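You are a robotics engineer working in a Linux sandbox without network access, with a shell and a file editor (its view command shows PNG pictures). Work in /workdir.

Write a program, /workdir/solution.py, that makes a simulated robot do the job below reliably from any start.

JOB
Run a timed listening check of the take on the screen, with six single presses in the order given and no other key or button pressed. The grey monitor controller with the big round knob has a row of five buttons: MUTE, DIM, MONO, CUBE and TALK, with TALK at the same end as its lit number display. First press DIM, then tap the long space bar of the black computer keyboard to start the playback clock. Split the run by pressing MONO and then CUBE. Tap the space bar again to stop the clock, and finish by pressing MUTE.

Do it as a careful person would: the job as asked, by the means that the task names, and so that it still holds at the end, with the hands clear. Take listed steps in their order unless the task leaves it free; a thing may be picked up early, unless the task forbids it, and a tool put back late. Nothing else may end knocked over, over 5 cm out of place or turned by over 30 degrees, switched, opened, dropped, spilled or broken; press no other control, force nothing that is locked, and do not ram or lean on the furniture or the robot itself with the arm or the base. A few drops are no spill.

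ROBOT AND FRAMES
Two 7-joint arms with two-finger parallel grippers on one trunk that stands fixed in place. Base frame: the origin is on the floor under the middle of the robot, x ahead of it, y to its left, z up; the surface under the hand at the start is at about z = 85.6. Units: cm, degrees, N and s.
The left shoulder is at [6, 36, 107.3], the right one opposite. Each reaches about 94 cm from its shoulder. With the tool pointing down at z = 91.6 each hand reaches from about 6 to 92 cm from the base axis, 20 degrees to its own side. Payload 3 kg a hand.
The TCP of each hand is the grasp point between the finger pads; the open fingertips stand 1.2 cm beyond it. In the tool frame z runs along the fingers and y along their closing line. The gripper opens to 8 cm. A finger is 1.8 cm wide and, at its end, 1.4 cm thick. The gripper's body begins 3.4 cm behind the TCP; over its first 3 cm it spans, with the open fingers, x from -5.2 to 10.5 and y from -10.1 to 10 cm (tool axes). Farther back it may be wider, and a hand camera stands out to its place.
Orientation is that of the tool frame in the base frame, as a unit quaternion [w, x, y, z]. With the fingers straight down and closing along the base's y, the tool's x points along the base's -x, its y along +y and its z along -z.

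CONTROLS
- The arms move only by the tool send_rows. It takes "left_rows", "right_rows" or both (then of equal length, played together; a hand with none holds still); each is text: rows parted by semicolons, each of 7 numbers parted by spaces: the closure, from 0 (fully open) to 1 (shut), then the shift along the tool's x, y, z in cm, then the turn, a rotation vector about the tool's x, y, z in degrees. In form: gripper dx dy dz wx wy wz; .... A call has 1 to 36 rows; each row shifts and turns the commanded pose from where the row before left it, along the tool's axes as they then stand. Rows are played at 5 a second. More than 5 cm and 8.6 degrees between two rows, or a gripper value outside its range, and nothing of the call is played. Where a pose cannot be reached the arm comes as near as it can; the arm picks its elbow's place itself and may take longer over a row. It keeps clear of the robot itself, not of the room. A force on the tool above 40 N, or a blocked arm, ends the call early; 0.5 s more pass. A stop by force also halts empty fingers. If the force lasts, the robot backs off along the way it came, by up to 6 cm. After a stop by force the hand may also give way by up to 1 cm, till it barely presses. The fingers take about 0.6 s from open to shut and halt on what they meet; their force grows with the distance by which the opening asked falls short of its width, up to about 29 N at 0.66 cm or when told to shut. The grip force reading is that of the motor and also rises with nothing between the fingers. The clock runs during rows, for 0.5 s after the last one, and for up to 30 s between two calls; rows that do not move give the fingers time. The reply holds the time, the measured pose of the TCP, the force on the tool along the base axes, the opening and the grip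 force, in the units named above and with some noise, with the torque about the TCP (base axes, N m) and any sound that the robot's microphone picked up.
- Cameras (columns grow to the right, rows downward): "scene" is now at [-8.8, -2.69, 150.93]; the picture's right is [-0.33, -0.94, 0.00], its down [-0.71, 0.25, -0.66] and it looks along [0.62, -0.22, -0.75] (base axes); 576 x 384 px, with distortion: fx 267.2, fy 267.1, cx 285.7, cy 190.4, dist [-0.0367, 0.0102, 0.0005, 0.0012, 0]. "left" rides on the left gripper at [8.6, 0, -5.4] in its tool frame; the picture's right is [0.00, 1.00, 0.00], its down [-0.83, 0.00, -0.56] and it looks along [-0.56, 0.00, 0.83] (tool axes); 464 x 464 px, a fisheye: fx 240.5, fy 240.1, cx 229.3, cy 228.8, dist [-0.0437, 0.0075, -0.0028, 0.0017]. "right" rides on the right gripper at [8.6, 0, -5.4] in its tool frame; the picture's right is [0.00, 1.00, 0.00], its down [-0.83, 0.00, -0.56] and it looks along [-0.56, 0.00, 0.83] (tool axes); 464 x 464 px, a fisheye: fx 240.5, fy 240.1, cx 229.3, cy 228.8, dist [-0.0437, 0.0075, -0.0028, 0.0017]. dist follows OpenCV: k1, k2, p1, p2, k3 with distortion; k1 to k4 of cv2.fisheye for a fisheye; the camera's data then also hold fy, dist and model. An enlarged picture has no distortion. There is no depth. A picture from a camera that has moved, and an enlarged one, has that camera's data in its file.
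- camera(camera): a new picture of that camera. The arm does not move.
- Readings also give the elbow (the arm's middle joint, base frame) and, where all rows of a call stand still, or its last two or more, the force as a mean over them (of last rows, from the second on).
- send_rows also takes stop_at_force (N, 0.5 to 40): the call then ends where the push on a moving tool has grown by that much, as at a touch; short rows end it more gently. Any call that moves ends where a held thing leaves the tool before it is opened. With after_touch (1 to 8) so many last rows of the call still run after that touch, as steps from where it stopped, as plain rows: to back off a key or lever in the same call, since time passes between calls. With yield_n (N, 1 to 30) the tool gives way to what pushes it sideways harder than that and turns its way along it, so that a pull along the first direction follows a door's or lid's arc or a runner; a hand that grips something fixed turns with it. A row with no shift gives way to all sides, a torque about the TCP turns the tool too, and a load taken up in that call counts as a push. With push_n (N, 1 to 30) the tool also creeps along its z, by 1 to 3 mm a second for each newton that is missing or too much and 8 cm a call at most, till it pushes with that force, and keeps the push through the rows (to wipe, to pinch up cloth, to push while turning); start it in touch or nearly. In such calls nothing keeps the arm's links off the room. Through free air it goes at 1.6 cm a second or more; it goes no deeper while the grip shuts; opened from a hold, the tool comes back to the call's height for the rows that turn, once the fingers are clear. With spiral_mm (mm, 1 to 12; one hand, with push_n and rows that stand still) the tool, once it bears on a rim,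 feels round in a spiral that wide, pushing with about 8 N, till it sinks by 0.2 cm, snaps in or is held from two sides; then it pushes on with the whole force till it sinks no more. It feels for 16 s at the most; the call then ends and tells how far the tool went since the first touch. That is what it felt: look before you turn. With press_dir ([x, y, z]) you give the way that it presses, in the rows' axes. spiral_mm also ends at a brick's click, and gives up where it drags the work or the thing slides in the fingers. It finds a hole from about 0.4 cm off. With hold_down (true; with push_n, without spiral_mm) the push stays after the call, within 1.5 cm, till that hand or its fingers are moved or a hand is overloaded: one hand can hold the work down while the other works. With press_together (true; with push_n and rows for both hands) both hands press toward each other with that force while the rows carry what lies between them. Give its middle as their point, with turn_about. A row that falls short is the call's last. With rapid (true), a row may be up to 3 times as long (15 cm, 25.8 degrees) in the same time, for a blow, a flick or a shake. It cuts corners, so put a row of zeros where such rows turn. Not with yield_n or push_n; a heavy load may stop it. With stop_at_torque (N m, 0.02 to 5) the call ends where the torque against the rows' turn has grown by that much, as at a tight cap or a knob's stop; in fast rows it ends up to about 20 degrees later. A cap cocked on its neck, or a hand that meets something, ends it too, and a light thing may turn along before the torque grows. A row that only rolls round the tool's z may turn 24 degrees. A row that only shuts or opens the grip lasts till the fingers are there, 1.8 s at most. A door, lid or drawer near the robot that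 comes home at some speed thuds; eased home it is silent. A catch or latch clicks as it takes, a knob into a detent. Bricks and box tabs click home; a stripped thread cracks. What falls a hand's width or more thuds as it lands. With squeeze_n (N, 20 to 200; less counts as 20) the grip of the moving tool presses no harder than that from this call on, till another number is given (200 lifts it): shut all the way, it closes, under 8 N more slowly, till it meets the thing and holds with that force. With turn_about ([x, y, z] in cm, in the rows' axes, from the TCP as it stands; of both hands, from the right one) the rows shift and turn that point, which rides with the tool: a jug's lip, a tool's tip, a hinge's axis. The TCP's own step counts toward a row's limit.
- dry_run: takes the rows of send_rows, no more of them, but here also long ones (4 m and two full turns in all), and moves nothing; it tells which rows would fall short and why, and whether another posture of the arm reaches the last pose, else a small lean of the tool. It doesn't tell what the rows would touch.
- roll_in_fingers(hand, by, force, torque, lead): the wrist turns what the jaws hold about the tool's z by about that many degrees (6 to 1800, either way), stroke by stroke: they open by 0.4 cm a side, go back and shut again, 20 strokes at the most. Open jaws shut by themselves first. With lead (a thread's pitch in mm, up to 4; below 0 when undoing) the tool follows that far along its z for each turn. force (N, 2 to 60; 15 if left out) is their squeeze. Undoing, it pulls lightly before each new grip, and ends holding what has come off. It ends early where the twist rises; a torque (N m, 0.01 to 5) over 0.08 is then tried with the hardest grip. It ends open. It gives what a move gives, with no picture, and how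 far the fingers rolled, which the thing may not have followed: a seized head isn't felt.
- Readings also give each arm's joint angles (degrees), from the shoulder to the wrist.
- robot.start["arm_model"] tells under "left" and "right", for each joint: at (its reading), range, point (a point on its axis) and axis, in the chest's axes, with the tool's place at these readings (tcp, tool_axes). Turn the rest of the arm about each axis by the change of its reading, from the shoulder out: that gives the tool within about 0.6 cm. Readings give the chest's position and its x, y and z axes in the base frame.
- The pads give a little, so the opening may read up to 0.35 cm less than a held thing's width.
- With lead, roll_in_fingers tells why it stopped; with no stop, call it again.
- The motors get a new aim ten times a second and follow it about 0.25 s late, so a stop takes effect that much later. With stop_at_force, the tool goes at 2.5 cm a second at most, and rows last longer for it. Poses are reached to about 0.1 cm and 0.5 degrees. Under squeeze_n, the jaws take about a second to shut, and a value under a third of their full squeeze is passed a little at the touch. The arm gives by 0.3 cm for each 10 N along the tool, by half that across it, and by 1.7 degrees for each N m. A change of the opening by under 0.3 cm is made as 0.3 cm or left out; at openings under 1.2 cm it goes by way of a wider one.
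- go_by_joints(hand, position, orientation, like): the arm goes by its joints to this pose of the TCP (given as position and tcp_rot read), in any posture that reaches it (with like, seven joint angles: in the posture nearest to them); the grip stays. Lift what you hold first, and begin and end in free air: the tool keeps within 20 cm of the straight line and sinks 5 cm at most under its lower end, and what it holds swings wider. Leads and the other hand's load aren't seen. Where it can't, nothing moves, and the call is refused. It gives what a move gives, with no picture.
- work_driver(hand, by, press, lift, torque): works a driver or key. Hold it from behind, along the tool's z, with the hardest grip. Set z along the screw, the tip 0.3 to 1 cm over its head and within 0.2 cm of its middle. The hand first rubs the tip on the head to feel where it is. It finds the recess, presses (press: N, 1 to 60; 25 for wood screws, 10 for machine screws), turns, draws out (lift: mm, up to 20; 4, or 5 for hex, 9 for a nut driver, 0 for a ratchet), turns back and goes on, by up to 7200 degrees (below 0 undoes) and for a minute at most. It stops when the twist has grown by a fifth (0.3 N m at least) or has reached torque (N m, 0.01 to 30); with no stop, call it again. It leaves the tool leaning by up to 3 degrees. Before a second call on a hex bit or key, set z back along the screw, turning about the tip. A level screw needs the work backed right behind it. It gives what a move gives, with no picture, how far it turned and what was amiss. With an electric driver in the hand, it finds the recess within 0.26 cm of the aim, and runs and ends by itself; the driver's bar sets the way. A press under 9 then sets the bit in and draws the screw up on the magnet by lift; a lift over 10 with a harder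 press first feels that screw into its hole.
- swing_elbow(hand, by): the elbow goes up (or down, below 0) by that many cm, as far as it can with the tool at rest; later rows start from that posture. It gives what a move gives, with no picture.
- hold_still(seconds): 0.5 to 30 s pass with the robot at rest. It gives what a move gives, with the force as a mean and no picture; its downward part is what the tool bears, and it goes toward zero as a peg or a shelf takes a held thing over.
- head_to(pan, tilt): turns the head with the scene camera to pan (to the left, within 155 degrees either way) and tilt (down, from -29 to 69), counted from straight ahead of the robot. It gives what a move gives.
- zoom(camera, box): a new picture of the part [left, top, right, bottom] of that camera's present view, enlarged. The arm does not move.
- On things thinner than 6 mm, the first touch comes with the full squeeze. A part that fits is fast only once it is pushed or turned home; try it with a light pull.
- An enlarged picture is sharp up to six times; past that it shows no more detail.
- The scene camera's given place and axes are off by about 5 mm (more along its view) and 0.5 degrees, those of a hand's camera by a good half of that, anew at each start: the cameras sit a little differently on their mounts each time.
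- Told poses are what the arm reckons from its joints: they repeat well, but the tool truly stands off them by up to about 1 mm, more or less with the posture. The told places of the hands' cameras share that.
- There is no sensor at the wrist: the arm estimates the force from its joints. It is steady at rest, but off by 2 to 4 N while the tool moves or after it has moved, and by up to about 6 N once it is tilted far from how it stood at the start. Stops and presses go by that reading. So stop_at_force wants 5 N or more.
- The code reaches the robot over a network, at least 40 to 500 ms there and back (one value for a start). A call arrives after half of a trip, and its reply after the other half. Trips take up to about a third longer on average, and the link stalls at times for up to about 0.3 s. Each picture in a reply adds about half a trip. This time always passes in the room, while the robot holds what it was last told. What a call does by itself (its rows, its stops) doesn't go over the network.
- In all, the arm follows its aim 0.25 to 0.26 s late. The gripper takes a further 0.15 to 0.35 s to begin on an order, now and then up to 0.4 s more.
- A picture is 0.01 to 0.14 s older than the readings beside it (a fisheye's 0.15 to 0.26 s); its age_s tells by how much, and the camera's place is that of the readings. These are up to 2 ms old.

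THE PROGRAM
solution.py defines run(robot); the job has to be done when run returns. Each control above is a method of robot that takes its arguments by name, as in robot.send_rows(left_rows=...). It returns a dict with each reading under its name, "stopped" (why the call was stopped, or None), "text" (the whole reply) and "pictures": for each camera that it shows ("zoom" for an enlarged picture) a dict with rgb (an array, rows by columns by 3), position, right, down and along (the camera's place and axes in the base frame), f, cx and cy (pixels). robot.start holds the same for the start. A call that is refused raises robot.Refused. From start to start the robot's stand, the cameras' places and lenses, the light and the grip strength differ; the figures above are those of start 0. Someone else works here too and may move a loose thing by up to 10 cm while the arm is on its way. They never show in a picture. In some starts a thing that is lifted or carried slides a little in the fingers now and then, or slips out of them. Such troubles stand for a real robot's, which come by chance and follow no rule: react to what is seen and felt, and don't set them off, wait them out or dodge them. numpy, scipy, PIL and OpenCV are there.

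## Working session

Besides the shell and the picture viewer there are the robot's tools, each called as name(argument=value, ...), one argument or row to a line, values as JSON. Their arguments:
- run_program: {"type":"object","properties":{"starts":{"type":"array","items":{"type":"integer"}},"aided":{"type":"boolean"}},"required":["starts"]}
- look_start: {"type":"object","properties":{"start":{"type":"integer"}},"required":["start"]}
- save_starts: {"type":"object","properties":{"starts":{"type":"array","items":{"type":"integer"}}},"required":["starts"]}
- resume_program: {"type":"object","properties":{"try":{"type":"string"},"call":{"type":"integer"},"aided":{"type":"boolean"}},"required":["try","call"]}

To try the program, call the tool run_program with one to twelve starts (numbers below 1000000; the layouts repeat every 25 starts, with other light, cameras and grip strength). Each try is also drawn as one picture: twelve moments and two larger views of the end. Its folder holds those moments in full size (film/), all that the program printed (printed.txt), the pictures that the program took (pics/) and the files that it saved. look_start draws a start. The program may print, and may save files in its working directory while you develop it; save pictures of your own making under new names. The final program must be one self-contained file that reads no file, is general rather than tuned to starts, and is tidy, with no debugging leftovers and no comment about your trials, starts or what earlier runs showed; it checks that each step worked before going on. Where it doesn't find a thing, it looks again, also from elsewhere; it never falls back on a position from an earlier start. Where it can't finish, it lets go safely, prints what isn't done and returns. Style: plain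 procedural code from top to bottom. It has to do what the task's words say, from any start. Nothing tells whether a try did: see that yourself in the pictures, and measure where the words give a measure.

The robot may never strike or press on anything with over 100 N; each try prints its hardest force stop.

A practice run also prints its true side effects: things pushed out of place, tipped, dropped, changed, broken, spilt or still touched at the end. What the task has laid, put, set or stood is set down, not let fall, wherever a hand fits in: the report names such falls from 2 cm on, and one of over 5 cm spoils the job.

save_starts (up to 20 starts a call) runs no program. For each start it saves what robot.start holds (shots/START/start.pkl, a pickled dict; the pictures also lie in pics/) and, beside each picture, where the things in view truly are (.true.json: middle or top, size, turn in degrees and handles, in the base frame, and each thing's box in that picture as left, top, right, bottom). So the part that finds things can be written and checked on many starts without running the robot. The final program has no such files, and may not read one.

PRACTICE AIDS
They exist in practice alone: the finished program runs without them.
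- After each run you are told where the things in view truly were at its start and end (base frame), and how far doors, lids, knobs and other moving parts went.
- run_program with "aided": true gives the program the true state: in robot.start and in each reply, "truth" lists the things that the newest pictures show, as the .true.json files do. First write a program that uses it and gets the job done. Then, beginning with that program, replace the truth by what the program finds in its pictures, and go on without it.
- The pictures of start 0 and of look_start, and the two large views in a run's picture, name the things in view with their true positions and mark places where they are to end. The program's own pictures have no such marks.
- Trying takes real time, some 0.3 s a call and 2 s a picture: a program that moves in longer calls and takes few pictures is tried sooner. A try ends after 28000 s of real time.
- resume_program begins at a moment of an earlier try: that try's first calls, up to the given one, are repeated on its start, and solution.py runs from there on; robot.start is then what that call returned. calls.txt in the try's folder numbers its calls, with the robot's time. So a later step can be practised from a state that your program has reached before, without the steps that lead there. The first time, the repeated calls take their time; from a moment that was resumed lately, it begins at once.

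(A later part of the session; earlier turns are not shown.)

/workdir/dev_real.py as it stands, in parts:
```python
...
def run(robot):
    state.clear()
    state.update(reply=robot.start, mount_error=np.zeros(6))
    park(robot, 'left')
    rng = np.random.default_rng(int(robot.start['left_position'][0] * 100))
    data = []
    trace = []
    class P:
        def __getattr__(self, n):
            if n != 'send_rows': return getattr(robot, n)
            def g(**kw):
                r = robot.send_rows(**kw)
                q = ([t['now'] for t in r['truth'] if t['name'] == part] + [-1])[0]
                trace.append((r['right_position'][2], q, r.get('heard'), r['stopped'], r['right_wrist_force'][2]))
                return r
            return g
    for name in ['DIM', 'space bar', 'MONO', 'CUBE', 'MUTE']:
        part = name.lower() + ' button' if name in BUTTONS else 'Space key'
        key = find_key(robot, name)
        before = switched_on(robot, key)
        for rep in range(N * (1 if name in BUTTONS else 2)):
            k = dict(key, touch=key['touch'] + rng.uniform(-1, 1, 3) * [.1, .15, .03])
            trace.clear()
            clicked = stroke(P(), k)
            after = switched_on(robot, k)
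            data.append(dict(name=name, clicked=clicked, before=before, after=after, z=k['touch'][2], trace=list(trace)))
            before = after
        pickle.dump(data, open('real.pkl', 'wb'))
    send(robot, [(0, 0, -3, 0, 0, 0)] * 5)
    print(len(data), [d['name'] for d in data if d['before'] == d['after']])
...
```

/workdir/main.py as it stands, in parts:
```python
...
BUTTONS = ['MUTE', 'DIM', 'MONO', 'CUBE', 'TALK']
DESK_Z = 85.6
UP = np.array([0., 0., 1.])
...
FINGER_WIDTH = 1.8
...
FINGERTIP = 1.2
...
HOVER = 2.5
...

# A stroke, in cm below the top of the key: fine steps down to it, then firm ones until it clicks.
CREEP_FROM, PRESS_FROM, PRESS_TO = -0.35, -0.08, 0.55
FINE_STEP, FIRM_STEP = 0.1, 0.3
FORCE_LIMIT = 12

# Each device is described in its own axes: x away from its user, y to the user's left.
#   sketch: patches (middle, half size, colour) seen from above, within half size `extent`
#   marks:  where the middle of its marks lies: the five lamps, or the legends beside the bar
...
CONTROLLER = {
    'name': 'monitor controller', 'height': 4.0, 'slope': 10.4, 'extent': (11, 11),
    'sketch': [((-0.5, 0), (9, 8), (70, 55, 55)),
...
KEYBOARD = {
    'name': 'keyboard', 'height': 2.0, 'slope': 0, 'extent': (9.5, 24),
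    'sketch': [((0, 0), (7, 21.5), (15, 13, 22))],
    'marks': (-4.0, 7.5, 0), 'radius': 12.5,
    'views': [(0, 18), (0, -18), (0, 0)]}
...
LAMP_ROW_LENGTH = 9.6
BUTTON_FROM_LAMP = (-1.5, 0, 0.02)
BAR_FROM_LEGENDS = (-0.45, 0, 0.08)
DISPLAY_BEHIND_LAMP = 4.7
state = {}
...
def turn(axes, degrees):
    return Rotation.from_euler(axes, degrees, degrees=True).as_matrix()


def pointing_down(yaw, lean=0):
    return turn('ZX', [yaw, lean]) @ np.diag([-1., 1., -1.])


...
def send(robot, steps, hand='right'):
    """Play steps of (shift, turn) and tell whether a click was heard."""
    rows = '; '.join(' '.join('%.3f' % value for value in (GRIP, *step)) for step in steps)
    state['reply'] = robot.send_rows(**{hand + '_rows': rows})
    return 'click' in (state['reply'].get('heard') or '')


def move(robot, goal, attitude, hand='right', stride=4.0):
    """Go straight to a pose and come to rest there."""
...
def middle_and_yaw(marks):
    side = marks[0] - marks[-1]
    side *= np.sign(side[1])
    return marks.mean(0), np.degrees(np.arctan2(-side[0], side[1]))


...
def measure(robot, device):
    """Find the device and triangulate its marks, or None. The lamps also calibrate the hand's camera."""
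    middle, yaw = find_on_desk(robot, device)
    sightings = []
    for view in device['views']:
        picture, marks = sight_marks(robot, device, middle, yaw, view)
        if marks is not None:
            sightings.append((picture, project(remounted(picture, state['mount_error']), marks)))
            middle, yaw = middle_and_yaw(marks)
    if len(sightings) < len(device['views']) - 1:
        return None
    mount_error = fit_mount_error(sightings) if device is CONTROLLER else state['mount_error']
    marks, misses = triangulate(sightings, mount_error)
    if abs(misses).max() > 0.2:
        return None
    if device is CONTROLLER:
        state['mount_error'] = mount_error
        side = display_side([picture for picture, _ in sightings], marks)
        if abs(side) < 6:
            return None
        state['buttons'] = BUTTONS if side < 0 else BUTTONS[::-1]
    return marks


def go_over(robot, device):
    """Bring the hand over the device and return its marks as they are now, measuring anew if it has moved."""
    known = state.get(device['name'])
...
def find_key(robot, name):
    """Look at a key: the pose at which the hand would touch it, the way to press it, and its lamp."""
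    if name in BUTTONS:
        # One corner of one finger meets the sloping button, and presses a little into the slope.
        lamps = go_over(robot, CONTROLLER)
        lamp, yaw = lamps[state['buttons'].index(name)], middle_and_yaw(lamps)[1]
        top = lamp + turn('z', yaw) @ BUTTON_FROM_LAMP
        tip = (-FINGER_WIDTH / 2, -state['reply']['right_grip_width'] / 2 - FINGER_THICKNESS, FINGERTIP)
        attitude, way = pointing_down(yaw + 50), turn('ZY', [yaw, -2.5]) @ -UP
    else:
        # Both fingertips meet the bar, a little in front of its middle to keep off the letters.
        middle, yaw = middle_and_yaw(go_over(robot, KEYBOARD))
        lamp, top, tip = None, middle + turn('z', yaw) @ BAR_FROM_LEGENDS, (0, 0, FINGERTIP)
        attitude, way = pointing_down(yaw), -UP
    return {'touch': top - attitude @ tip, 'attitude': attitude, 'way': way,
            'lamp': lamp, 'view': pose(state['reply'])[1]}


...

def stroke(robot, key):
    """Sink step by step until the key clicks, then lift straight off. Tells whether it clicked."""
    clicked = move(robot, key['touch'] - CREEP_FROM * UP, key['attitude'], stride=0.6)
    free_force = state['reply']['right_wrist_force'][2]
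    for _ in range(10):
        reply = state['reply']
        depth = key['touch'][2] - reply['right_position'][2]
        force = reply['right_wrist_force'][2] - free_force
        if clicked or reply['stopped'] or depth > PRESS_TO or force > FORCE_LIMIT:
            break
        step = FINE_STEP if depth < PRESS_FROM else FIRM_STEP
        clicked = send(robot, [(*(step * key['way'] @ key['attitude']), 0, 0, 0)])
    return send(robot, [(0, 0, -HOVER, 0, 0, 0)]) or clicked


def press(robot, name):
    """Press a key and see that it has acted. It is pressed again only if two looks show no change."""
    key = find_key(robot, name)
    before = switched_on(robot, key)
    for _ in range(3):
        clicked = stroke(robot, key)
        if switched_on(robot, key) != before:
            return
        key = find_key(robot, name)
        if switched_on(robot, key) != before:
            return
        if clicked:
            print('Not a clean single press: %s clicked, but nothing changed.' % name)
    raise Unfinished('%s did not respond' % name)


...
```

```bash
cd /workdir && python - <<'E'
s=open('main.py').read()
def rep(old,new):
    global s
    assert s.count(old)==1,old
    s=s.replace(old,new)
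rep('''# A stroke, in cm below the top of the key: fine steps down to it, then firm ones until it clicks.
CREEP_FROM, PRESS_FROM, PRESS_TO = -0.35, -0.08, 0.55
FINE_STEP, FIRM_STEP = 0.1, 0.3
FORCE_LIMIT = 12
''','''# A key that lingers at its switching point may chatter. So a stroke slows down to a halt just
# over the key and then takes it through its travel in one step, going deeper only if it must.
APPROACH_FROM, APPROACH_STEPS = 1.2, (0.7, 0.15, 0.1, 0)
PRESS_DEPTHS = (0.29, 0.55)
FORCE_LIMIT = 12
''')
rep('''#   sketch: patches''','''#   height: of its marks above the desk
#   sketch: patches''')
rep("'height': 4.0,","'height': 3.9,")
rep("'height': 2.0,","'height': 1.95,")
rep("BUTTON_FROM_LAMP = (-1.5, 0, 0.02)","BUTTON_FROM_LAMP = (-1.5, 0, 0.07)")
rep("BAR_FROM_LEGENDS = (-0.45, 0, 0.08)","BAR_FROM_LEGENDS = (-0.25, 0, 0.08)")
rep('''        state['buttons'] = BUTTONS if side < 0 else BUTTONS[::-1]
    return marks
''','''        state['buttons'] = BUTTONS if side < 0 else BUTTONS[::-1]
    # Where the measured height fits a device that stands on the desk, its build refines that height.
    measured, built = marks[:, 2].mean(), DESK_Z + device['height']
    marks[:, 2] = 0.25 * measured + 0.75 * built if abs(measured - built) < 0.35 else measured
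    return marks
''')
rep('''        # Both fingertips meet the bar, a little in front of its middle to keep off the letters.
        middle, yaw = middle_and_yaw(go_over(robot, KEYBOARD))
        lamp, top, tip = None, middle + turn('z', yaw) @ BAR_FROM_LEGENDS, (0, 0, FINGERTIP)
        attitude, way = pointing_down(yaw), -UP
''','''        # The far edges of both fingertips meet the bar, so that the fingers keep off the letters.
        middle, yaw = middle_and_yaw(go_over(robot, KEYBOARD))
        lamp, top = None, middle + turn('z', yaw) @ BAR_FROM_LEGENDS
        tip = (-FINGER_WIDTH / 2, 0, FINGERTIP)
        attitude, way = pointing_down(yaw) @ turn('y', 12), -UP
''')
a=s.index('def stroke(robot, key):'); b=s.index('def press(robot, name):')
s=s[:a]+'''def stroke(robot, key):
    """Push a key down until it clicks, then lift straight off. Tells whether it clicked."""
    def shift(*steps):
        return send(robot, [(*(step @ key['attitude']), 0, 0, 0) for step in steps])

    move(robot, key['touch'] + APPROACH_FROM * UP, key['attitude'])
    clicked = shift(*(-step * UP for step in APPROACH_STEPS))
    free_force = state['reply']['right_wrist_force'][2]
    for depth in PRESS_DEPTHS:
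        reply = state['reply']
        if clicked or reply['stopped'] or reply['right_wrist_force'][2] - free_force > FORCE_LIMIT:
            break
        clicked = shift((reply['right_position'][2] - key['touch'][2] + depth) * key['way'])
    return shift(HOVER * UP) or clicked


'''+s[b:]
open('main.py','w').write(s)
E
sed -i 's/\[.1, .15, .03\]/[.08, .1, .02]/; s/^N = 50/N = 60/' dev_real.py; cat main.py dev_real.py > solution.py; python -c "import main"
```

```text
(no output)
```

run_program(
  starts=[0,1,2,3,4,6,7,8,14,21],
  aided=true,
)

```text
start 0: the program ran to its end; ended at 2490 s after 2327 calls; force stops 0; side effects: none; picture: runs/044_start0/film.png
truly, at the start (base frame, cm): dim button middle [36.7, 6.3, 89.4], slid to -0.0 (shut 0.0, open 0.2); Space key middle [53.7, -24.0, 87.3], slid to -0.0 (shut 0.0, open 0.3); mono button middle [36.7, 3.9, 89.4], slid to -0.0 (shut 0.0, open 0.2); cube button middle [36.7, 1.5, 89.4], slid to -0.0 (shut 0.0, open 0.2); mute button middle [36.7, 8.7, 89.4], slid to -0.0 (shut 0.0, open 0.2); upper equaliser input knob middle [74.5, -15.5, 109.4], turned to 0.0 degrees (shut -135.0, open 135.0); power sequencer amp button middle [75.2, 20.6, 108.8], slid to -0.0 (shut 0.0, open 0.2); power sequencer valve button middle [75.2, 22.7, 108.8], slid to -0.0 (shut 0.0, open 0.2); upper equaliser gain knob middle [74.5, -23.7, 109.5], turned to -68.0 degrees (shut -135.0, open 135.0); power sequencer rack button middle [75.2, 24.8, 108.8], slid to -0.0 (shut 0.0, open 0.2); upper equaliser line button middle [75.2, -18.5, 108.8], slid to -0.0 (shut 0.0, open 0.2); upper equaliser phase button middle [75.2, -20.2, 108.8], slid to -0.0 (shut 0.0, open 0.2); power sequencer desk button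 middle [75.2, 26.9, 108.8], slid to -0.0 (shut 0.0, open 0.2); lower equaliser input knob middle [74.5, -15.5, 105.2], turned to -68.0 degrees (shut -135.0, open 135.0); lower equaliser gain knob middle [74.5, -23.7, 105.1], turned to 0.0 degrees (shut -135.0, open 135.0); upper equaliser low knob middle [74.5, -27.7, 109.4], turned to 0.0 degrees (shut -135.0, open 135.0)
truly, at the end (base frame, cm): dim button middle [36.7, 6.3, 89.4], slid to -0.0 (shut 0.0, open 0.2); Space key middle [53.7, -24.0, 87.3], slid to -0.0 (shut 0.0, open 0.3); mono button middle [36.7, 3.9, 89.4], slid to -0.0 (shut 0.0, open 0.2); cube button middle [36.7, 1.5, 89.4], slid to -0.0 (shut 0.0, open 0.2); mute button middle [36.7, 8.7, 89.4], slid to -0.0 (shut 0.0, open 0.2); main volume knob middle [42.8, 4.3, 91.2], turned to -68.0 degrees (shut -135.0, open 135.0); talk button middle [36.7, -0.9, 89.4], slid to -0.0 (shut 0.0, open 0.2); monitor controller middle [42.1, 3.9, 88.5], turned -90.0 degrees; pick tin middle [42.5, 19.5, 86.7], turned -90.0 degrees; guitar pick middle [39.0, 46.7, 85.7], turned 10.0 degrees; front valve middle [60.5, 44.3, 94.7], turned -90.0 degrees; spare valve middle [51.3, 32.7, 91.7], turned -86.0 degrees; valve stand middle [51.5, 30.0, 87.0], turned -86.0 degrees; Ctrl key middle [53.4, -12.3, 87.3], slid to -0.0 (shut 0.0, open 0.3); valve amplifier middle [65.0, 47.1, 92.1], turned -90.0 degrees; Fn key middle [53.4, -14.6, 87.3], slid to -0.0 (shut 0.0, open 0.3)
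truly, parts that move: dim button slides from 0 (shut) to 2 (open) mm: -0 at the start, -0 to 2 on the way, -0 at the end; Space key slides from 0 (shut) to 3 (open) mm: -0 at the start, -0 to 3 on the way, -0 at the end; mono button slides from 0 (shut) to 2 (open) mm: -0 at the start, -0 to 2 on the way, -0 at the end; cube button slides from 0 (shut) to 2 (open) mm: -0 at the start, -0 to 2 on the way, -0 at the end; mute button slides from 0 (shut) to 2 (open) mm: -0 at the start, -0 to 2 on the way, -0 at the end; upper equaliser input knob turns from -135 (shut) to 135 (open) degrees: 0 at the start, 0 to 0 on the way, 0 at the end; power sequencer amp button slides from 0 (shut) to 2 (open) mm: -0 at the start, -0 to -0 on the way, -0 at the end; power sequencer valve button slides from 0 (shut) to 2 (open) mm: -0 at the start, -0 to -0 on the way, -0 at the end
360 []

start 1: the program ran to its end; ended at 2934 s after 2327 calls; force stops 0; side effects: none; picture: runs/044_start1/film.png
truly, at the start (base frame, cm): dim button middle [41.7, 11.3, 89.4], slid to -0.0 (shut 0.0, open 0.2); Space key middle [58.7, -19.0, 87.3], slid to -0.0 (shut 0.0, open 0.3); mono button middle [41.7, 8.9, 89.4], slid to -0.0 (shut 0.0, open 0.2); cube button middle [41.7, 6.5, 89.4], slid to -0.0 (shut 0.0, open 0.2); mute button middle [41.7, 13.7, 89.4], slid to -0.0 (shut 0.0, open 0.2); upper equaliser input knob middle [79.5, -10.5, 109.4], turned to 0.0 degrees (shut -135.0, open 135.0); upper equaliser gain knob middle [79.5, -18.7, 109.5], turned to -68.0 degrees (shut -135.0, open 135.0); upper equaliser phase button middle [80.2, -15.2, 108.8], slid to -0.0 (shut 0.0, open 0.2); upper equaliser line button middle [80.2, -13.5, 108.8], slid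 to -0.0 (shut 0.0, open 0.2); upper equaliser low knob middle [79.5, -22.7, 109.4], turned to 0.0 degrees (shut -135.0, open 135.0); lower equaliser input knob middle [79.5, -10.5, 105.2], turned to -68.0 degrees (shut -135.0, open 135.0); lower equaliser gain knob middle [79.5, -18.7, 105.1], turned to 0.0 degrees (shut -135.0, open 135.0); lower equaliser phase button middle [80.2, -15.2, 104.6], slid to -0.0 (shut 0.0, open 0.2); lower equaliser low knob middle [79.5, -22.7, 105.1], turned to 68.0 degrees (shut -135.0, open 135.0); upper equaliser mid knob middle [79.5, -26.7, 109.4], turned to 0.0 degrees (shut -135.0, open 135.0); main volume knob middle [47.9, 9.3, 91.2], turned to -68.0 degrees (shut -135.0, open 135.0)
truly, at the end (base frame, cm): dim button middle [41.7, 11.3, 89.4], slid to -0.0 (shut 0.0, open 0.2); Space key middle [58.7, -19.0, 87.3], slid to -0.0 (shut 0.0, open 0.3); mono button middle [41.7, 8.9, 89.4], slid to -0.0 (shut 0.0, open 0.2); cube button middle [41.7, 6.5, 89.4], slid to -0.0 (shut 0.0, open 0.2); mute button middle [41.7, 13.7, 89.4], slid to -0.0 (shut 0.0, open 0.2); main volume knob middle [47.8, 9.3, 91.2], turned to -68.0 degrees (shut -135.0, open 135.0); talk button middle [41.7, 4.1, 89.4], slid to -0.0 (shut 0.0, open 0.2); monitor controller middle [47.1, 8.9, 88.5], turned -90.0 degrees; pick tin middle [47.5, 24.5, 86.7], turned -90.0 degrees; guitar pick middle [44.0, 51.7, 85.7], turned 10.0 degrees; spare valve middle [56.3, 37.7, 91.7], turned -86.0 degrees; valve stand middle [56.5, 35.0, 87.0], turned -86.0 degrees; front valve middle [65.5, 49.3, 94.7], turned -90.0 degrees; Ctrl key middle [58.4, -7.3, 87.3], slid to -0.0 (shut 0.0, open 0.3); Fn key middle [58.4, -9.6, 87.3], slid to -0.0 (shut 0.0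, open 0.3); Shift key middle [60.3, -8.2, 87.3], slid to -0.0 (shut 0.0, open 0.3)
truly, parts that move: dim button slides from 0 (shut) to 2 (open) mm: -0 at the start, -0 to 2 on the way, -0 at the end; Space key slides from 0 (shut) to 3 (open) mm: -0 at the start, -0 to 3 on the way, -0 at the end; mono button slides from 0 (shut) to 2 (open) mm: -0 at the start, -0 to 2 on the way, -0 at the end; cube button slides from 0 (shut) to 2 (open) mm: -0 at the start, -0 to 2 on the way, -0 at the end; mute button slides from 0 (shut) to 2 (open) mm: -0 at the start, -0 to 2 on the way, -0 at the end; upper equaliser input knob turns from -135 (shut) to 135 (open) degrees: 0 at the start, 0 to 0 on the way, 0 at the end; upper equaliser gain knob turns from -135 (shut) to 135 (open) degrees: -68 at the start, -68 to -68 on the way, -68 at the end; upper equaliser phase button slides from 0 (shut) to 2 (open) mm: -0 at the start, -0 to -0 on the way, -0 at the end
360 []

start 2: the program ran to its end; ended at 2605 s after 2327 calls; force stops 0; side effects: none; picture: runs/044_start2/film.png
truly, at the start (base frame, cm): dim button middle [36.7, 11.3, 89.4], slid to -0.0 (shut 0.0, open 0.2); Space key middle [53.7, -19.0, 87.3], slid to -0.0 (shut 0.0, open 0.3); mono button middle [36.7, 8.9, 89.4], slid to -0.0 (shut 0.0, open 0.2); cube button middle [36.7, 6.5, 89.4], slid to -0.0 (shut 0.0, open 0.2); mute button middle [36.7, 13.7, 89.4], slid to -0.0 (shut 0.0, open 0.2); power sequencer valve button middle [75.2, 27.8, 108.8], slid to -0.0 (shut 0.0, open 0.2); power sequencer rack button middle [75.2, 29.9, 108.8], slid to -0.0 (shut 0.0, open 0.2); power sequencer amp button middle [75.2, 25.7, 108.8], slid to -0.0 (shut 0.0, open 0.2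); power sequencer desk button middle [75.2, 32.0, 108.8], slid to -0.0 (shut 0.0, open 0.2); power sequencer main button middle [75.2, 34.1, 108.8], slid to -0.0 (shut 0.0, open 0.2); audio interface pad button middle [75.2, 33.0, 105.7], slid to -0.0 (shut 0.0, open 0.2); audio interface tone button middle [75.2, 34.7, 105.7], slid to -0.0 (shut 0.0, open 0.2); audio interface meter button middle [75.2, 33.0, 103.8], slid to -0.0 (shut 0.0, open 0.2); audio interface link button middle [75.2, 34.7, 103.8], slid to -0.0 (shut 0.0, open 0.2); audio interface gain knob middle [74.5, 37.4, 105.0], turned to 0.0 degrees (shut -135.0, open 135.0); upper preamp trim knob middle [74.5, 34.0, 100.3], turned to 0.0 degrees (shut -135.0, open 135.0)
truly, at the end (base frame, cm): dim button middle [36.7, 11.3, 89.4], slid to -0.0 (shut 0.0, open 0.2); Space key middle [53.7, -19.0, 87.3], slid to -0.0 (shut 0.0, open 0.3); mono button middle [36.7, 8.9, 89.4], slid to -0.0 (shut 0.0, open 0.2); cube button middle [36.7, 6.5, 89.4], slid to -0.0 (shut 0.0, open 0.2); mute button middle [36.7, 13.7, 89.4], slid to -0.0 (shut 0.0, open 0.2); main volume knob middle [42.8, 9.3, 91.2], turned to -68.0 degrees (shut -135.0, open 135.0); talk button middle [36.7, 4.1, 89.4], slid to -0.0 (shut 0.0, open 0.2); monitor controller middle [42.1, 8.9, 88.5], turned -90.0 degrees; pick tin middle [42.5, 24.5, 86.7], turned -90.0 degrees; spare valve middle [51.3, 37.7, 91.7], turned -86.0 degrees; guitar pick middle [39.0, 51.7, 85.7], turned 10.0 degrees; front valve middle [60.5, 49.3, 94.7], turned -90.0 degrees; valve stand middle [51.5, 35.0, 87.0], turned -86.0 degrees; Ctrl key middle [53.4, -7.2, 87.3], slid to -0.0 (shut 0.0, open 0.3); valve amplifier volume knob middle [62.5,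 44.7, 88.4], turned to -135.0 degrees (shut -135.0, open 135.0); valve amplifier middle [65.0, 52.1, 92.1], turned -90.0 degrees
truly, parts that move: dim button slides from 0 (shut) to 2 (open) mm: -0 at the start, -0 to 2 on the way, -0 at the end; Space key slides from 0 (shut) to 3 (open) mm: -0 at the start, -0 to 3 on the way, -0 at the end; mono button slides from 0 (shut) to 2 (open) mm: -0 at the start, -0 to 2 on the way, -0 at the end; cube button slides from 0 (shut) to 2 (open) mm: -0 at the start, -0 to 2 on the way, -0 at the end; mute button slides from 0 (shut) to 2 (open) mm: -0 at the start, -0 to 2 on the way, -0 at the end; power sequencer valve button slides from 0 (shut) to 2 (open) mm: -0 at the start, -0 to -0 on the way, -0 at the end; power sequencer rack button slides from 0 (shut) to 2 (open) mm: -0 at the start, -0 to -0 on the way, -0 at the end; power sequencer amp button slides from 0 (shut) to 2 (open) mm: -0 at the start, -0 to -0 on the way, -0 at the end
360 []

start 3: the program ran to its end; ended at 2692 s after 2327 calls; force stops 0; side effects: none; picture: runs/044_start3/film.png
truly, at the start (base frame, cm): dim button middle [36.7, 6.3, 89.4], slid to -0.0 (shut 0.0, open 0.2); Space key middle [53.7, -24.0, 87.3], slid to -0.0 (shut 0.0, open 0.3); mono button middle [36.7, 3.9, 89.4], slid to -0.0 (shut 0.0, open 0.2); cube button middle [36.7, 1.5, 89.4], slid to -0.0 (shut 0.0, open 0.2); mute button middle [36.7, 8.7, 89.4], slid to -0.0 (shut 0.0, open 0.2); power sequencer rack button middle [75.2, 24.8, 108.8], slid to -0.0 (shut 0.0, open 0.2); power sequencer desk button middle [75.2, 26.9, 108.8], slid to -0.0 (shut 0.0, open 0.2); power sequencer valve button middle [75.2, 22.7, 108.8], slid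 to -0.0 (shut 0.0, open 0.2); power sequencer main button middle [75.2, 29.0, 108.8], slid to -0.0 (shut 0.0, open 0.2); audio interface pad button middle [75.2, 27.9, 105.7], slid to -0.0 (shut 0.0, open 0.2); power sequencer amp button middle [75.2, 20.6, 108.8], slid to -0.0 (shut 0.0, open 0.2); audio interface tone button middle [75.2, 29.6, 105.7], slid to -0.0 (shut 0.0, open 0.2); audio interface meter button middle [75.2, 27.9, 103.8], slid to -0.0 (shut 0.0, open 0.2); audio interface link button middle [75.2, 29.6, 103.8], slid to -0.0 (shut 0.0, open 0.2); audio interface gain knob middle [74.5, 32.4, 105.0], turned to 0.0 degrees (shut -135.0, open 135.0); upper preamp trim knob middle [74.5, 29.0, 100.3], turned to 0.0 degrees (shut -135.0, open 135.0)
truly, at the end (base frame, cm): dim button middle [36.7, 6.3, 89.4], slid to -0.0 (shut 0.0, open 0.2); Space key middle [53.7, -24.0, 87.3], slid to -0.0 (shut 0.0, open 0.3); mono button middle [36.7, 3.9, 89.4], slid to -0.0 (shut 0.0, open 0.2); cube button middle [36.7, 1.5, 89.4], slid to -0.0 (shut 0.0, open 0.2); mute button middle [36.7, 8.7, 89.4], slid to -0.0 (shut 0.0, open 0.2); main volume knob middle [42.8, 4.3, 91.2], turned to -68.0 degrees (shut -135.0, open 135.0); talk button middle [36.7, -0.9, 89.4], slid to -0.0 (shut 0.0, open 0.2); monitor controller middle [42.1, 3.9, 88.5], turned -90.0 degrees; pick tin middle [42.5, 19.5, 86.7], turned -90.0 degrees; guitar pick middle [39.0, 46.7, 85.7], turned 10.0 degrees; front valve middle [60.5, 44.3, 94.7], turned -90.0 degrees; spare valve middle [51.3, 32.7, 91.7], turned -86.0 degrees; valve stand middle [51.5, 30.0, 87.0], turned -86.0 degrees; Ctrl key middle [53.4, -12.3, 87.3], slid to -0.0 (shut 0.0, open 0.3); valve amplifier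 middle [65.0, 47.1, 92.1], turned -90.0 degrees; rear valve middle [68.5, 44.3, 94.7], turned -90.0 degrees
truly, parts that move: dim button slides from 0 (shut) to 2 (open) mm: -0 at the start, -0 to 2 on the way, -0 at the end; Space key slides from 0 (shut) to 3 (open) mm: -0 at the start, -0 to 3 on the way, -0 at the end; mono button slides from 0 (shut) to 2 (open) mm: -0 at the start, -0 to 2 on the way, -0 at the end; cube button slides from 0 (shut) to 2 (open) mm: -0 at the start, -0 to 2 on the way, -0 at the end; mute button slides from 0 (shut) to 2 (open) mm: -0 at the start, -0 to 2 on the way, -0 at the end; power sequencer rack button slides from 0 (shut) to 2 (open) mm: -0 at the start, -0 to -0 on the way, -0 at the end; power sequencer desk button slides from 0 (shut) to 2 (open) mm: -0 at the start, -0 to -0 on the way, -0 at the end; power sequencer valve button slides from 0 (shut) to 2 (open) mm: -0 at the start, -0 to -0 on the way, -0 at the end
360 ['MUTE']

start 4: the program ran to its end; ended at 2607 s after 2327 calls; force stops 0; side effects: none; picture: runs/044_start4/film.png
truly, at the start (base frame, cm): dim button middle [41.7, 11.3, 89.4], slid to -0.0 (shut 0.0, open 0.2); Space key middle [58.7, -19.0, 87.3], slid to -0.0 (shut 0.0, open 0.3); mono button middle [41.7, 8.9, 89.4], slid to -0.0 (shut 0.0, open 0.2); cube button middle [41.7, 6.5, 89.4], slid to -0.0 (shut 0.0, open 0.2); mute button middle [41.7, 13.7, 89.4], slid to -0.0 (shut 0.0, open 0.2); spare valve middle [56.3, 37.7, 91.7], turned -86.0 degrees; valve stand middle [56.5, 35.0, 87.0], turned -86.0 degrees; power sequencer desk button middle [80.2, 31.9, 108.8], slid to -0.0 (shut 0.0, open 0.2); power sequencer rack button middle [80.2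, 29.8, 108.8], slid to -0.0 (shut 0.0, open 0.2); power sequencer main button middle [80.2, 34.0, 108.8], slid to -0.0 (shut 0.0, open 0.2); power sequencer valve button middle [80.2, 27.7, 108.8], slid to -0.0 (shut 0.0, open 0.2); audio interface pad button middle [80.2, 32.9, 105.7], slid to -0.0 (shut 0.0, open 0.2); power sequencer amp button middle [80.2, 25.6, 108.8], slid to -0.0 (shut 0.0, open 0.2); audio interface tone button middle [80.2, 34.6, 105.7], slid to -0.0 (shut 0.0, open 0.2); audio interface gain knob middle [79.5, 37.4, 105.0], turned to 0.0 degrees (shut -135.0, open 135.0); audio interface meter button middle [80.2, 32.9, 103.8], slid to -0.0 (shut 0.0, open 0.2)
truly, at the end (base frame, cm): dim button middle [41.7, 11.3, 89.4], slid to -0.0 (shut 0.0, open 0.2); Space key middle [58.7, -19.0, 87.3], slid to -0.0 (shut 0.0, open 0.3); mono button middle [41.7, 8.9, 89.4], slid to -0.0 (shut 0.0, open 0.2); cube button middle [41.7, 6.5, 89.4], slid to -0.0 (shut 0.0, open 0.2); mute button middle [41.7, 13.7, 89.4], slid to -0.0 (shut 0.0, open 0.2); main volume knob middle [47.8, 9.3, 91.2], turned to -68.0 degrees (shut -135.0, open 135.0); talk button middle [41.7, 4.1, 89.4], slid to -0.0 (shut 0.0, open 0.2); monitor controller middle [47.1, 8.9, 88.5], turned -90.0 degrees; pick tin middle [47.5, 24.5, 86.7], turned -90.0 degrees; guitar pick middle [44.0, 51.7, 85.7], turned 10.0 degrees; spare valve middle [56.3, 37.7, 91.7], turned -86.0 degrees; valve stand middle [56.5, 35.0, 87.0], turned -86.0 degrees; front valve middle [65.5, 49.3, 94.7], turned -90.0 degrees; Ctrl key middle [58.4, -7.3, 87.3], slid to -0.0 (shut 0.0, open 0.3); Fn key middle [58.4, -9.6, 87.3], slid to -0.0 (shut 0.0, open 0.3); Shift key middle [60.3, -8.1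, 87.3], slid to -0.0 (shut 0.0, open 0.3)
truly, parts that move: dim button slides from 0 (shut) to 2 (open) mm: -0 at the start, -0 to 2 on the way, -0 at the end; Space key slides from 0 (shut) to 3 (open) mm: -0 at the start, -0 to 3 on the way, -0 at the end; mono button slides from 0 (shut) to 2 (open) mm: -0 at the start, -0 to 2 on the way, -0 at the end; cube button slides from 0 (shut) to 2 (open) mm: -0 at the start, -0 to 2 on the way, -0 at the end; mute button slides from 0 (shut) to 2 (open) mm: -0 at the start, -0 to 2 on the way, -0 at the end; power sequencer desk button slides from 0 (shut) to 2 (open) mm: -0 at the start, -0 to -0 on the way, -0 at the end; power sequencer rack button slides from 0 (shut) to 2 (open) mm: -0 at the start, -0 to -0 on the way, -0 at the end; power sequencer main button slides from 0 (shut) to 2 (open) mm: -0 at the start, -0 to -0 on the way, -0 at the end
360 []

start 6: the program ran to its end; ended at 2849 s after 2327 calls; force stops 0; side effects: none; picture: runs/044_start6/film.png
truly, at the start (base frame, cm): dim button middle [36.7, 6.3, 89.4], slid to -0.0 (shut 0.0, open 0.2); Space key middle [53.7, -24.0, 87.3], slid to -0.0 (shut 0.0, open 0.3); mono button middle [36.7, 3.9, 89.4], slid to -0.0 (shut 0.0, open 0.2); cube button middle [36.7, 1.5, 89.4], slid to -0.0 (shut 0.0, open 0.2); mute button middle [36.7, 8.7, 89.4], slid to -0.0 (shut 0.0, open 0.2); power sequencer main button middle [75.2, 29.1, 108.8], slid to -0.0 (shut 0.0, open 0.2); power sequencer desk button middle [75.2, 27.0, 108.8], slid to -0.0 (shut 0.0, open 0.2); power sequencer rack button middle [75.2, 24.9, 108.8], slid to -0.0 (shut 0.0, open 0.2); power sequencer valve button middle [75.2, 22.8, 108.8],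 slid to -0.0 (shut 0.0, open 0.2); audio interface pad button middle [75.2, 28.0, 105.7], slid to -0.0 (shut 0.0, open 0.2); audio interface tone button middle [75.2, 29.7, 105.7], slid to -0.0 (shut 0.0, open 0.2); audio interface gain knob middle [74.5, 32.4, 105.0], turned to 0.0 degrees (shut -135.0, open 135.0); power sequencer amp button middle [75.2, 20.6, 108.8], slid to -0.0 (shut 0.0, open 0.2); audio interface meter button middle [75.2, 28.0, 103.8], slid to -0.0 (shut 0.0, open 0.2); audio interface link button middle [75.2, 29.7, 103.8], slid to -0.0 (shut 0.0, open 0.2); upper equaliser gain knob middle [74.5, -23.7, 109.5], turned to -68.0 degrees (shut -135.0, open 135.0)
truly, at the end (base frame, cm): dim button middle [36.7, 6.3, 89.4], slid to -0.0 (shut 0.0, open 0.2); Space key middle [53.7, -24.0, 87.3], slid to -0.0 (shut 0.0, open 0.3); mono button middle [36.7, 3.9, 89.4], slid to -0.0 (shut 0.0, open 0.2); cube button middle [36.7, 1.5, 89.4], slid to -0.0 (shut 0.0, open 0.2); mute button middle [36.7, 8.7, 89.4], slid to -0.0 (shut 0.0, open 0.2); main volume knob middle [42.8, 4.3, 91.2], turned to -68.0 degrees (shut -135.0, open 135.0); talk button middle [36.7, -0.9, 89.4], slid to -0.0 (shut 0.0, open 0.2); monitor controller middle [42.1, 3.9, 88.5], turned -90.0 degrees; pick tin middle [42.5, 19.5, 86.7], turned -90.0 degrees; guitar pick middle [39.0, 46.7, 85.7], turned 10.0 degrees; front valve middle [60.5, 44.3, 94.7], turned -90.0 degrees; spare valve middle [51.3, 32.7, 91.7], turned -86.0 degrees; valve stand middle [51.5, 30.0, 87.0], turned -86.0 degrees; Ctrl key middle [53.4, -12.2, 87.3], slid to -0.0 (shut 0.0, open 0.3); valve amplifier middle [65.0, 47.1, 92.1], turned -90.0 degrees; Fn key middle [53.4, -14.6, 87.3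], slid to -0.0 (shut 0.0, open 0.3)
truly, parts that move: dim button slides from 0 (shut) to 2 (open) mm: -0 at the start, -0 to 2 on the way, -0 at the end; Space key slides from 0 (shut) to 3 (open) mm: -0 at the start, -0 to 3 on the way, -0 at the end; mono button slides from 0 (shut) to 2 (open) mm: -0 at the start, -0 to 2 on the way, -0 at the end; cube button slides from 0 (shut) to 2 (open) mm: -0 at the start, -0 to 2 on the way, -0 at the end; mute button slides from 0 (shut) to 2 (open) mm: -0 at the start, -0 to 2 on the way, -0 at the end; power sequencer main button slides from 0 (shut) to 2 (open) mm: -0 at the start, -0 to -0 on the way, -0 at the end; power sequencer desk button slides from 0 (shut) to 2 (open) mm: -0 at the start, -0 to -0 on the way, -0 at the end; power sequencer rack button slides from 0 (shut) to 2 (open) mm: -0 at the start, -0 to -0 on the way, -0 at the end
360 []

start 7: the program ran to its end; ended at 3268 s after 2327 calls; force stops 0; side effects: none; picture: runs/044_start7/film.png
truly, at the start (base frame, cm): dim button middle [41.7, 11.3, 89.4], slid to -0.0 (shut 0.0, open 0.2); Space key middle [58.7, -19.0, 87.3], slid to -0.0 (shut 0.0, open 0.3); mono button middle [41.7, 8.9, 89.4], slid to -0.0 (shut 0.0, open 0.2); cube button middle [41.7, 6.5, 89.4], slid to -0.0 (shut 0.0, open 0.2); mute button middle [41.7, 13.7, 89.4], slid to -0.0 (shut 0.0, open 0.2); spare valve middle [56.3, 37.7, 91.7], turned -86.0 degrees; power sequencer desk button middle [80.2, 31.9, 108.8], slid to -0.0 (shut 0.0, open 0.2); power sequencer rack button middle [80.2, 29.8, 108.8], slid to -0.0 (shut 0.0, open 0.2); power sequencer main button middle [80.2, 34.0, 108.8], slid to -0.0 (shut 0.0, open 0.2);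 power sequencer valve button middle [80.2, 27.7, 108.8], slid to -0.0 (shut 0.0, open 0.2); audio interface pad button middle [80.2, 32.9, 105.7], slid to -0.0 (shut 0.0, open 0.2); audio interface tone button middle [80.2, 34.6, 105.7], slid to -0.0 (shut 0.0, open 0.2); valve stand middle [56.5, 35.0, 87.0], turned -86.0 degrees; audio interface gain knob middle [79.5, 37.4, 105.0], turned to 0.0 degrees (shut -135.0, open 135.0); power sequencer amp button middle [80.2, 25.6, 108.8], slid to -0.0 (shut 0.0, open 0.2); audio interface meter button middle [80.2, 32.9, 103.8], slid to -0.0 (shut 0.0, open 0.2)
truly, at the end (base frame, cm): dim button middle [41.7, 11.3, 89.4], slid to -0.0 (shut 0.0, open 0.2); Space key middle [58.7, -19.0, 87.3], slid to -0.0 (shut 0.0, open 0.3); mono button middle [41.7, 8.9, 89.4], slid to -0.0 (shut 0.0, open 0.2); cube button middle [41.7, 6.5, 89.4], slid to -0.0 (shut 0.0, open 0.2); mute button middle [41.7, 13.7, 89.4], slid to -0.0 (shut 0.0, open 0.2); main volume knob middle [47.8, 9.3, 91.2], turned to -68.0 degrees (shut -135.0, open 135.0); talk button middle [41.7, 4.1, 89.4], slid to -0.0 (shut 0.0, open 0.2); monitor controller middle [47.1, 8.9, 88.5], turned -90.0 degrees; pick tin middle [47.5, 24.5, 86.7], turned -90.0 degrees; guitar pick middle [44.0, 51.7, 85.7], turned 10.0 degrees; spare valve middle [56.3, 37.7, 91.7], turned -86.0 degrees; valve stand middle [56.5, 35.0, 87.0], turned -86.0 degrees; front valve middle [65.5, 49.3, 94.7], turned -90.0 degrees; Ctrl key middle [58.4, -7.3, 87.3], slid to -0.0 (shut 0.0, open 0.3); Fn key middle [58.4, -9.6, 87.3], slid to -0.0 (shut 0.0, open 0.3); Shift key middle [60.3, -8.2, 87.3], slid to -0.0 (shut 0.0, open 0.3)
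truly, parts that move: dim button slides from 0 (shut) to 2 (open) mm: -0 at the start, -0 to 2 on the way, -0 at the end; Space key slides from 0 (shut) to 3 (open) mm: -0 at the start, -0 to 3 on the way, -0 at the end; mono button slides from 0 (shut) to 2 (open) mm: -0 at the start, -0 to 2 on the way, -0 at the end; cube button slides from 0 (shut) to 2 (open) mm: -0 at the start, -0 to 2 on the way, -0 at the end; mute button slides from 0 (shut) to 2 (open) mm: -0 at the start, -0 to 2 on the way, -0 at the end; power sequencer desk button slides from 0 (shut) to 2 (open) mm: -0 at the start, -0 to -0 on the way, -0 at the end; power sequencer rack button slides from 0 (shut) to 2 (open) mm: -0 at the start, -0 to -0 on the way, -0 at the end; power sequencer main button slides from 0 (shut) to 2 (open) mm: -0 at the start, -0 to -0 on the way, -0 at the end
360 []

start 8: the program ran to its end; ended at 3046 s after 2327 calls; force stops 0; side effects: none; picture: runs/044_start8/film.png
truly, at the start (base frame, cm): dim button middle [36.7, 11.3, 89.4], slid to -0.0 (shut 0.0, open 0.2); Space key middle [53.7, -19.0, 87.3], slid to -0.0 (shut 0.0, open 0.3); mono button middle [36.7, 8.9, 89.4], slid to -0.0 (shut 0.0, open 0.2); cube button middle [36.7, 6.5, 89.4], slid to -0.0 (shut 0.0, open 0.2); mute button middle [36.7, 13.7, 89.4], slid to -0.0 (shut 0.0, open 0.2); upper equaliser gain knob middle [74.5, -18.7, 109.5], turned to -68.0 degrees (shut -135.0, open 135.0); upper equaliser phase button middle [75.2, -15.2, 108.8], slid to -0.0 (shut 0.0, open 0.2); upper equaliser low knob middle [74.5, -22.7, 109.4], turned to 0.0 degrees (shut -135.0, open 135.0); upper equaliser line button middle [75.2, -13.5, 108.8], slid to -0.0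 (shut 0.0, open 0.2); lower equaliser gain knob middle [74.5, -18.7, 105.1], turned to 0.0 degrees (shut -135.0, open 135.0); upper equaliser input knob middle [74.5, -10.5, 109.4], turned to 0.0 degrees (shut -135.0, open 135.0); lower equaliser low knob middle [74.5, -22.7, 105.1], turned to 68.0 degrees (shut -135.0, open 135.0); lower equaliser phase button middle [75.2, -15.2, 104.6], slid to -0.0 (shut 0.0, open 0.2); upper equaliser mid knob middle [74.5, -26.7, 109.4], turned to 0.0 degrees (shut -135.0, open 135.0); lower equaliser line button middle [75.2, -13.5, 104.6], slid to -0.0 (shut 0.0, open 0.2); lower equaliser input knob middle [74.5, -10.5, 105.2], turned to -68.0 degrees (shut -135.0, open 135.0)
truly, at the end (base frame, cm): dim button middle [36.7, 11.3, 89.4], slid to -0.0 (shut 0.0, open 0.2); Space key middle [53.7, -19.0, 87.3], slid to -0.0 (shut 0.0, open 0.3); mono button middle [36.7, 8.9, 89.4], slid to -0.0 (shut 0.0, open 0.2); cube button middle [36.7, 6.5, 89.4], slid to -0.0 (shut 0.0, open 0.2); mute button middle [36.7, 13.7, 89.4], slid to -0.0 (shut 0.0, open 0.2); main volume knob middle [42.8, 9.3, 91.2], turned to -68.0 degrees (shut -135.0, open 135.0); talk button middle [36.7, 4.1, 89.4], slid to -0.0 (shut 0.0, open 0.2); monitor controller middle [42.1, 8.9, 88.5], turned -90.0 degrees; pick tin middle [42.5, 24.5, 86.7], turned -90.0 degrees; spare valve middle [51.3, 37.7, 91.7], turned -86.0 degrees; guitar pick middle [39.0, 51.7, 85.7], turned 10.0 degrees; front valve middle [60.5, 49.3, 94.7], turned -90.0 degrees; valve stand middle [51.5, 35.0, 87.0], turned -86.0 degrees; Ctrl key middle [53.4, -7.3, 87.3], slid to -0.0 (shut 0.0, open 0.3); valve amplifier volume knob middle [62.5, 44.7, 88.4], turned to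 -135.0 degrees (shut -135.0, open 135.0); valve amplifier middle [65.0, 52.1, 92.1], turned -90.0 degrees
truly, parts that move: dim button slides from 0 (shut) to 2 (open) mm: -0 at the start, -0 to 2 on the way, -0 at the end; Space key slides from 0 (shut) to 3 (open) mm: -0 at the start, -0 to 3 on the way, -0 at the end; mono button slides from 0 (shut) to 2 (open) mm: -0 at the start, -0 to 2 on the way, -0 at the end; cube button slides from 0 (shut) to 2 (open) mm: -0 at the start, -0 to 2 on the way, -0 at the end; mute button slides from 0 (shut) to 2 (open) mm: -0 at the start, -0 to 2 on the way, -0 at the end; upper equaliser gain knob turns from -135 (shut) to 135 (open) degrees: -68 at the start, -68 to -68 on the way, -68 at the end; upper equaliser phase button slides from 0 (shut) to 2 (open) mm: -0 at the start, -0 to -0 on the way, -0 at the end; upper equaliser low knob turns from -135 (shut) to 135 (open) degrees: 0 at the start, 0 to 0 on the way, 0 at the end
360 ['MUTE']

start 14: the program ran to its end; ended at 3026 s after 2327 calls; force stops 0; side effects: none; picture: runs/044_start14/film.png
truly, at the start (base frame, cm): dim button middle [36.7, 11.3, 89.4], slid to -0.0 (shut 0.0, open 0.2); Space key middle [53.7, -19.0, 87.3], slid to -0.0 (shut 0.0, open 0.3); mono button middle [36.7, 8.9, 89.4], slid to -0.0 (shut 0.0, open 0.2); cube button middle [36.7, 6.5, 89.4], slid to -0.0 (shut 0.0, open 0.2); mute button middle [36.7, 13.7, 89.4], slid to -0.0 (shut 0.0, open 0.2); upper equaliser low knob middle [74.5, -22.7, 109.4], turned to 0.0 degrees (shut -135.0, open 135.0); upper equaliser mid knob middle [74.5, -26.7, 109.4], turned to 0.0 degrees (shut -135.0, open 135.0); upper equaliser gain knob middle [74.5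, -18.7, 109.5], turned to -68.0 degrees (shut -135.0, open 135.0); upper equaliser high knob middle [74.5, -30.7, 109.4], turned to 0.0 degrees (shut -135.0, open 135.0); lower equaliser low knob middle [74.5, -22.6, 105.1], turned to 68.0 degrees (shut -135.0, open 135.0); lower equaliser mid knob middle [74.5, -26.7, 105.1], turned to 0.0 degrees (shut -135.0, open 135.0); lower equaliser gain knob middle [74.5, -18.7, 105.1], turned to 0.0 degrees (shut -135.0, open 135.0); upper equaliser phase button middle [75.2, -15.1, 108.8], slid to -0.0 (shut 0.0, open 0.2); upper equaliser line button middle [75.2, -13.4, 108.8], slid to -0.0 (shut 0.0, open 0.2); lower equaliser high knob middle [74.5, -30.7, 105.2], turned to -68.0 degrees (shut -135.0, open 135.0); upper equaliser cut knob middle [74.5, -34.5, 109.5], turned to -68.0 degrees (shut -135.0, open 135.0)
truly, at the end (base frame, cm): dim button middle [36.7, 11.3, 89.4], slid to -0.0 (shut 0.0, open 0.2); Space key middle [53.7, -19.0, 87.3], slid to -0.0 (shut 0.0, open 0.3); mono button middle [36.7, 8.9, 89.4], slid to -0.0 (shut 0.0, open 0.2); cube button middle [36.7, 6.5, 89.4], slid to -0.0 (shut 0.0, open 0.2); mute button middle [36.7, 13.7, 89.4], slid to -0.0 (shut 0.0, open 0.2); main volume knob middle [42.8, 9.3, 91.2], turned to -68.0 degrees (shut -135.0, open 135.0); talk button middle [36.7, 4.1, 89.4], slid to -0.0 (shut 0.0, open 0.2); monitor controller middle [42.1, 8.9, 88.5], turned -90.0 degrees; pick tin middle [42.5, 24.5, 86.7], turned -90.0 degrees; spare valve middle [51.3, 37.7, 91.7], turned -86.0 degrees; guitar pick middle [39.0, 51.7, 85.7], turned 10.0 degrees; front valve middle [60.5, 49.3, 94.7], turned -90.0 degrees; valve stand middle [51.5, 35.0, 87.0], turned -86.0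 degrees; Ctrl key middle [53.4, -7.2, 87.3], slid to -0.0 (shut 0.0, open 0.3); valve amplifier volume knob middle [62.5, 44.7, 88.4], turned to -135.0 degrees (shut -135.0, open 135.0); valve amplifier middle [65.0, 52.1, 92.1], turned -90.0 degrees
truly, parts that move: dim button slides from 0 (shut) to 2 (open) mm: -0 at the start, -0 to 2 on the way, -0 at the end; Space key slides from 0 (shut) to 3 (open) mm: -0 at the start, -0 to 3 on the way, -0 at the end; mono button slides from 0 (shut) to 2 (open) mm: -0 at the start, -0 to 2 on the way, -0 at the end; cube button slides from 0 (shut) to 2 (open) mm: -0 at the start, -0 to 2 on the way, -0 at the end; mute button slides from 0 (shut) to 2 (open) mm: -0 at the start, -0 to 2 on the way, -0 at the end; upper equaliser low knob turns from -135 (shut) to 135 (open) degrees: 0 at the start, 0 to 0 on the way, 0 at the end; upper equaliser mid knob turns from -135 (shut) to 135 (open) degrees: 0 at the start, 0 to 0 on the way, 0 at the end; upper equaliser gain knob turns from -135 (shut) to 135 (open) degrees: -68 at the start, -68 to -68 on the way, -68 at the end
360 []

start 21: the program ran to its end; ended at 2449 s after 2327 calls; force stops 0; side effects: none; picture: runs/044_start21/film.png
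truly, at the start (base frame, cm): dim button middle [36.7, 11.3, 89.4], slid to -0.0 (shut 0.0, open 0.2); Space key middle [53.7, -19.0, 87.3], slid to -0.0 (shut 0.0, open 0.3); mono button middle [36.7, 8.9, 89.4], slid to -0.0 (shut 0.0, open 0.2); cube button middle [36.7, 6.5, 89.4], slid to -0.0 (shut 0.0, open 0.2); mute button middle [36.7, 13.7, 89.4], slid to -0.0 (shut 0.0, open 0.2); power sequencer amp button middle [75.2, 25.6, 108.8], slid to -0.0 (shut 0.0, open 0.2); power sequencer valve button middle [75.2, 27.7, 108.8], slid to -0.0 (shut 0.0, open 0.2); power sequencer rack button middle [75.2, 29.8, 108.8], slid to -0.0 (shut 0.0, open 0.2); power sequencer desk button middle [75.2, 31.9, 108.8], slid to -0.0 (shut 0.0, open 0.2); power sequencer main button middle [75.2, 34.0, 108.8], slid to -0.0 (shut 0.0, open 0.2); audio interface pad button middle [75.2, 32.9, 105.7], slid to -0.0 (shut 0.0, open 0.2); audio interface tone button middle [75.2, 34.6, 105.7], slid to -0.0 (shut 0.0, open 0.2); spare valve middle [51.3, 37.7, 91.7], turned -86.0 degrees; audio interface gain knob middle [74.5, 37.4, 105.0], turned to 0.0 degrees (shut -135.0, open 135.0); upper equaliser gain knob middle [74.5, -18.7, 109.5], turned to -68.0 degrees (shut -135.0, open 135.0); upper preamp trim knob middle [74.5, 34.0, 100.3], turned to 0.0 degrees (shut -135.0, open 135.0)
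truly, at the end (base frame, cm): dim button middle [36.7, 11.3, 89.4], slid to -0.0 (shut 0.0, open 0.2); Space key middle [53.7, -19.0, 87.3], slid to -0.0 (shut 0.0, open 0.3); mono button middle [36.7, 8.9, 89.4], slid to -0.0 (shut 0.0, open 0.2); cube button middle [36.7, 6.5, 89.4], slid to -0.0 (shut 0.0, open 0.2); mute button middle [36.7, 13.7, 89.4], slid to -0.0 (shut 0.0, open 0.2); main volume knob middle [42.8, 9.3, 91.2], turned to -68.0 degrees (shut -135.0, open 135.0); talk button middle [36.7, 4.1, 89.4], slid to -0.0 (shut 0.0, open 0.2); monitor controller middle [42.1, 8.9, 88.5], turned -90.0 degrees; pick tin middle [42.5, 24.5, 86.7], turned -90.0 degrees; spare valve middle [51.3, 37.7, 91.7], turned -86.0 degrees; guitar pick middle [39.0, 51.7, 85.7], turned 10.0 degrees; front valve middle [60.5, 49.3, 94.7], turned -90.0 degrees; valve stand middle [51.5, 35.0, 87.0], turned -86.0 degrees; Ctrl key middle [53.4, -7.3, 87.3], slid to -0.0 (shut 0.0, open 0.3); valve amplifier volume knob middle [62.5, 44.7, 88.4], turned to -135.0 degrees (shut -135.0, open 135.0); valve amplifier middle [65.0, 52.1, 92.1], turned -90.0 degrees
truly, parts that move: dim button slides from 0 (shut) to 2 (open) mm: -0 at the start, -0 to 2 on the way, -0 at the end; Space key slides from 0 (shut) to 3 (open) mm: -0 at the start, -0 to 3 on the way, -0 at the end; mono button slides from 0 (shut) to 2 (open) mm: -0 at the start, -0 to 2 on the way, -0 at the end; cube button slides from 0 (shut) to 2 (open) mm: -0 at the start, -0 to 2 on the way, -0 at the end; mute button slides from 0 (shut) to 2 (open) mm: -0 at the start, -0 to 2 on the way, -0 at the end; power sequencer amp button slides from 0 (shut) to 2 (open) mm: -0 at the start, -0 to -0 on the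 way, -0 at the end; power sequencer valve button slides from 0 (shut) to 2 (open) mm: -0 at the start, -0 to -0 on the way, -0 at the end; power sequencer rack button slides from 0 (shut) to 2 (open) mm: -0 at the start, -0 to -0 on the way, -0 at the end
360 []
```

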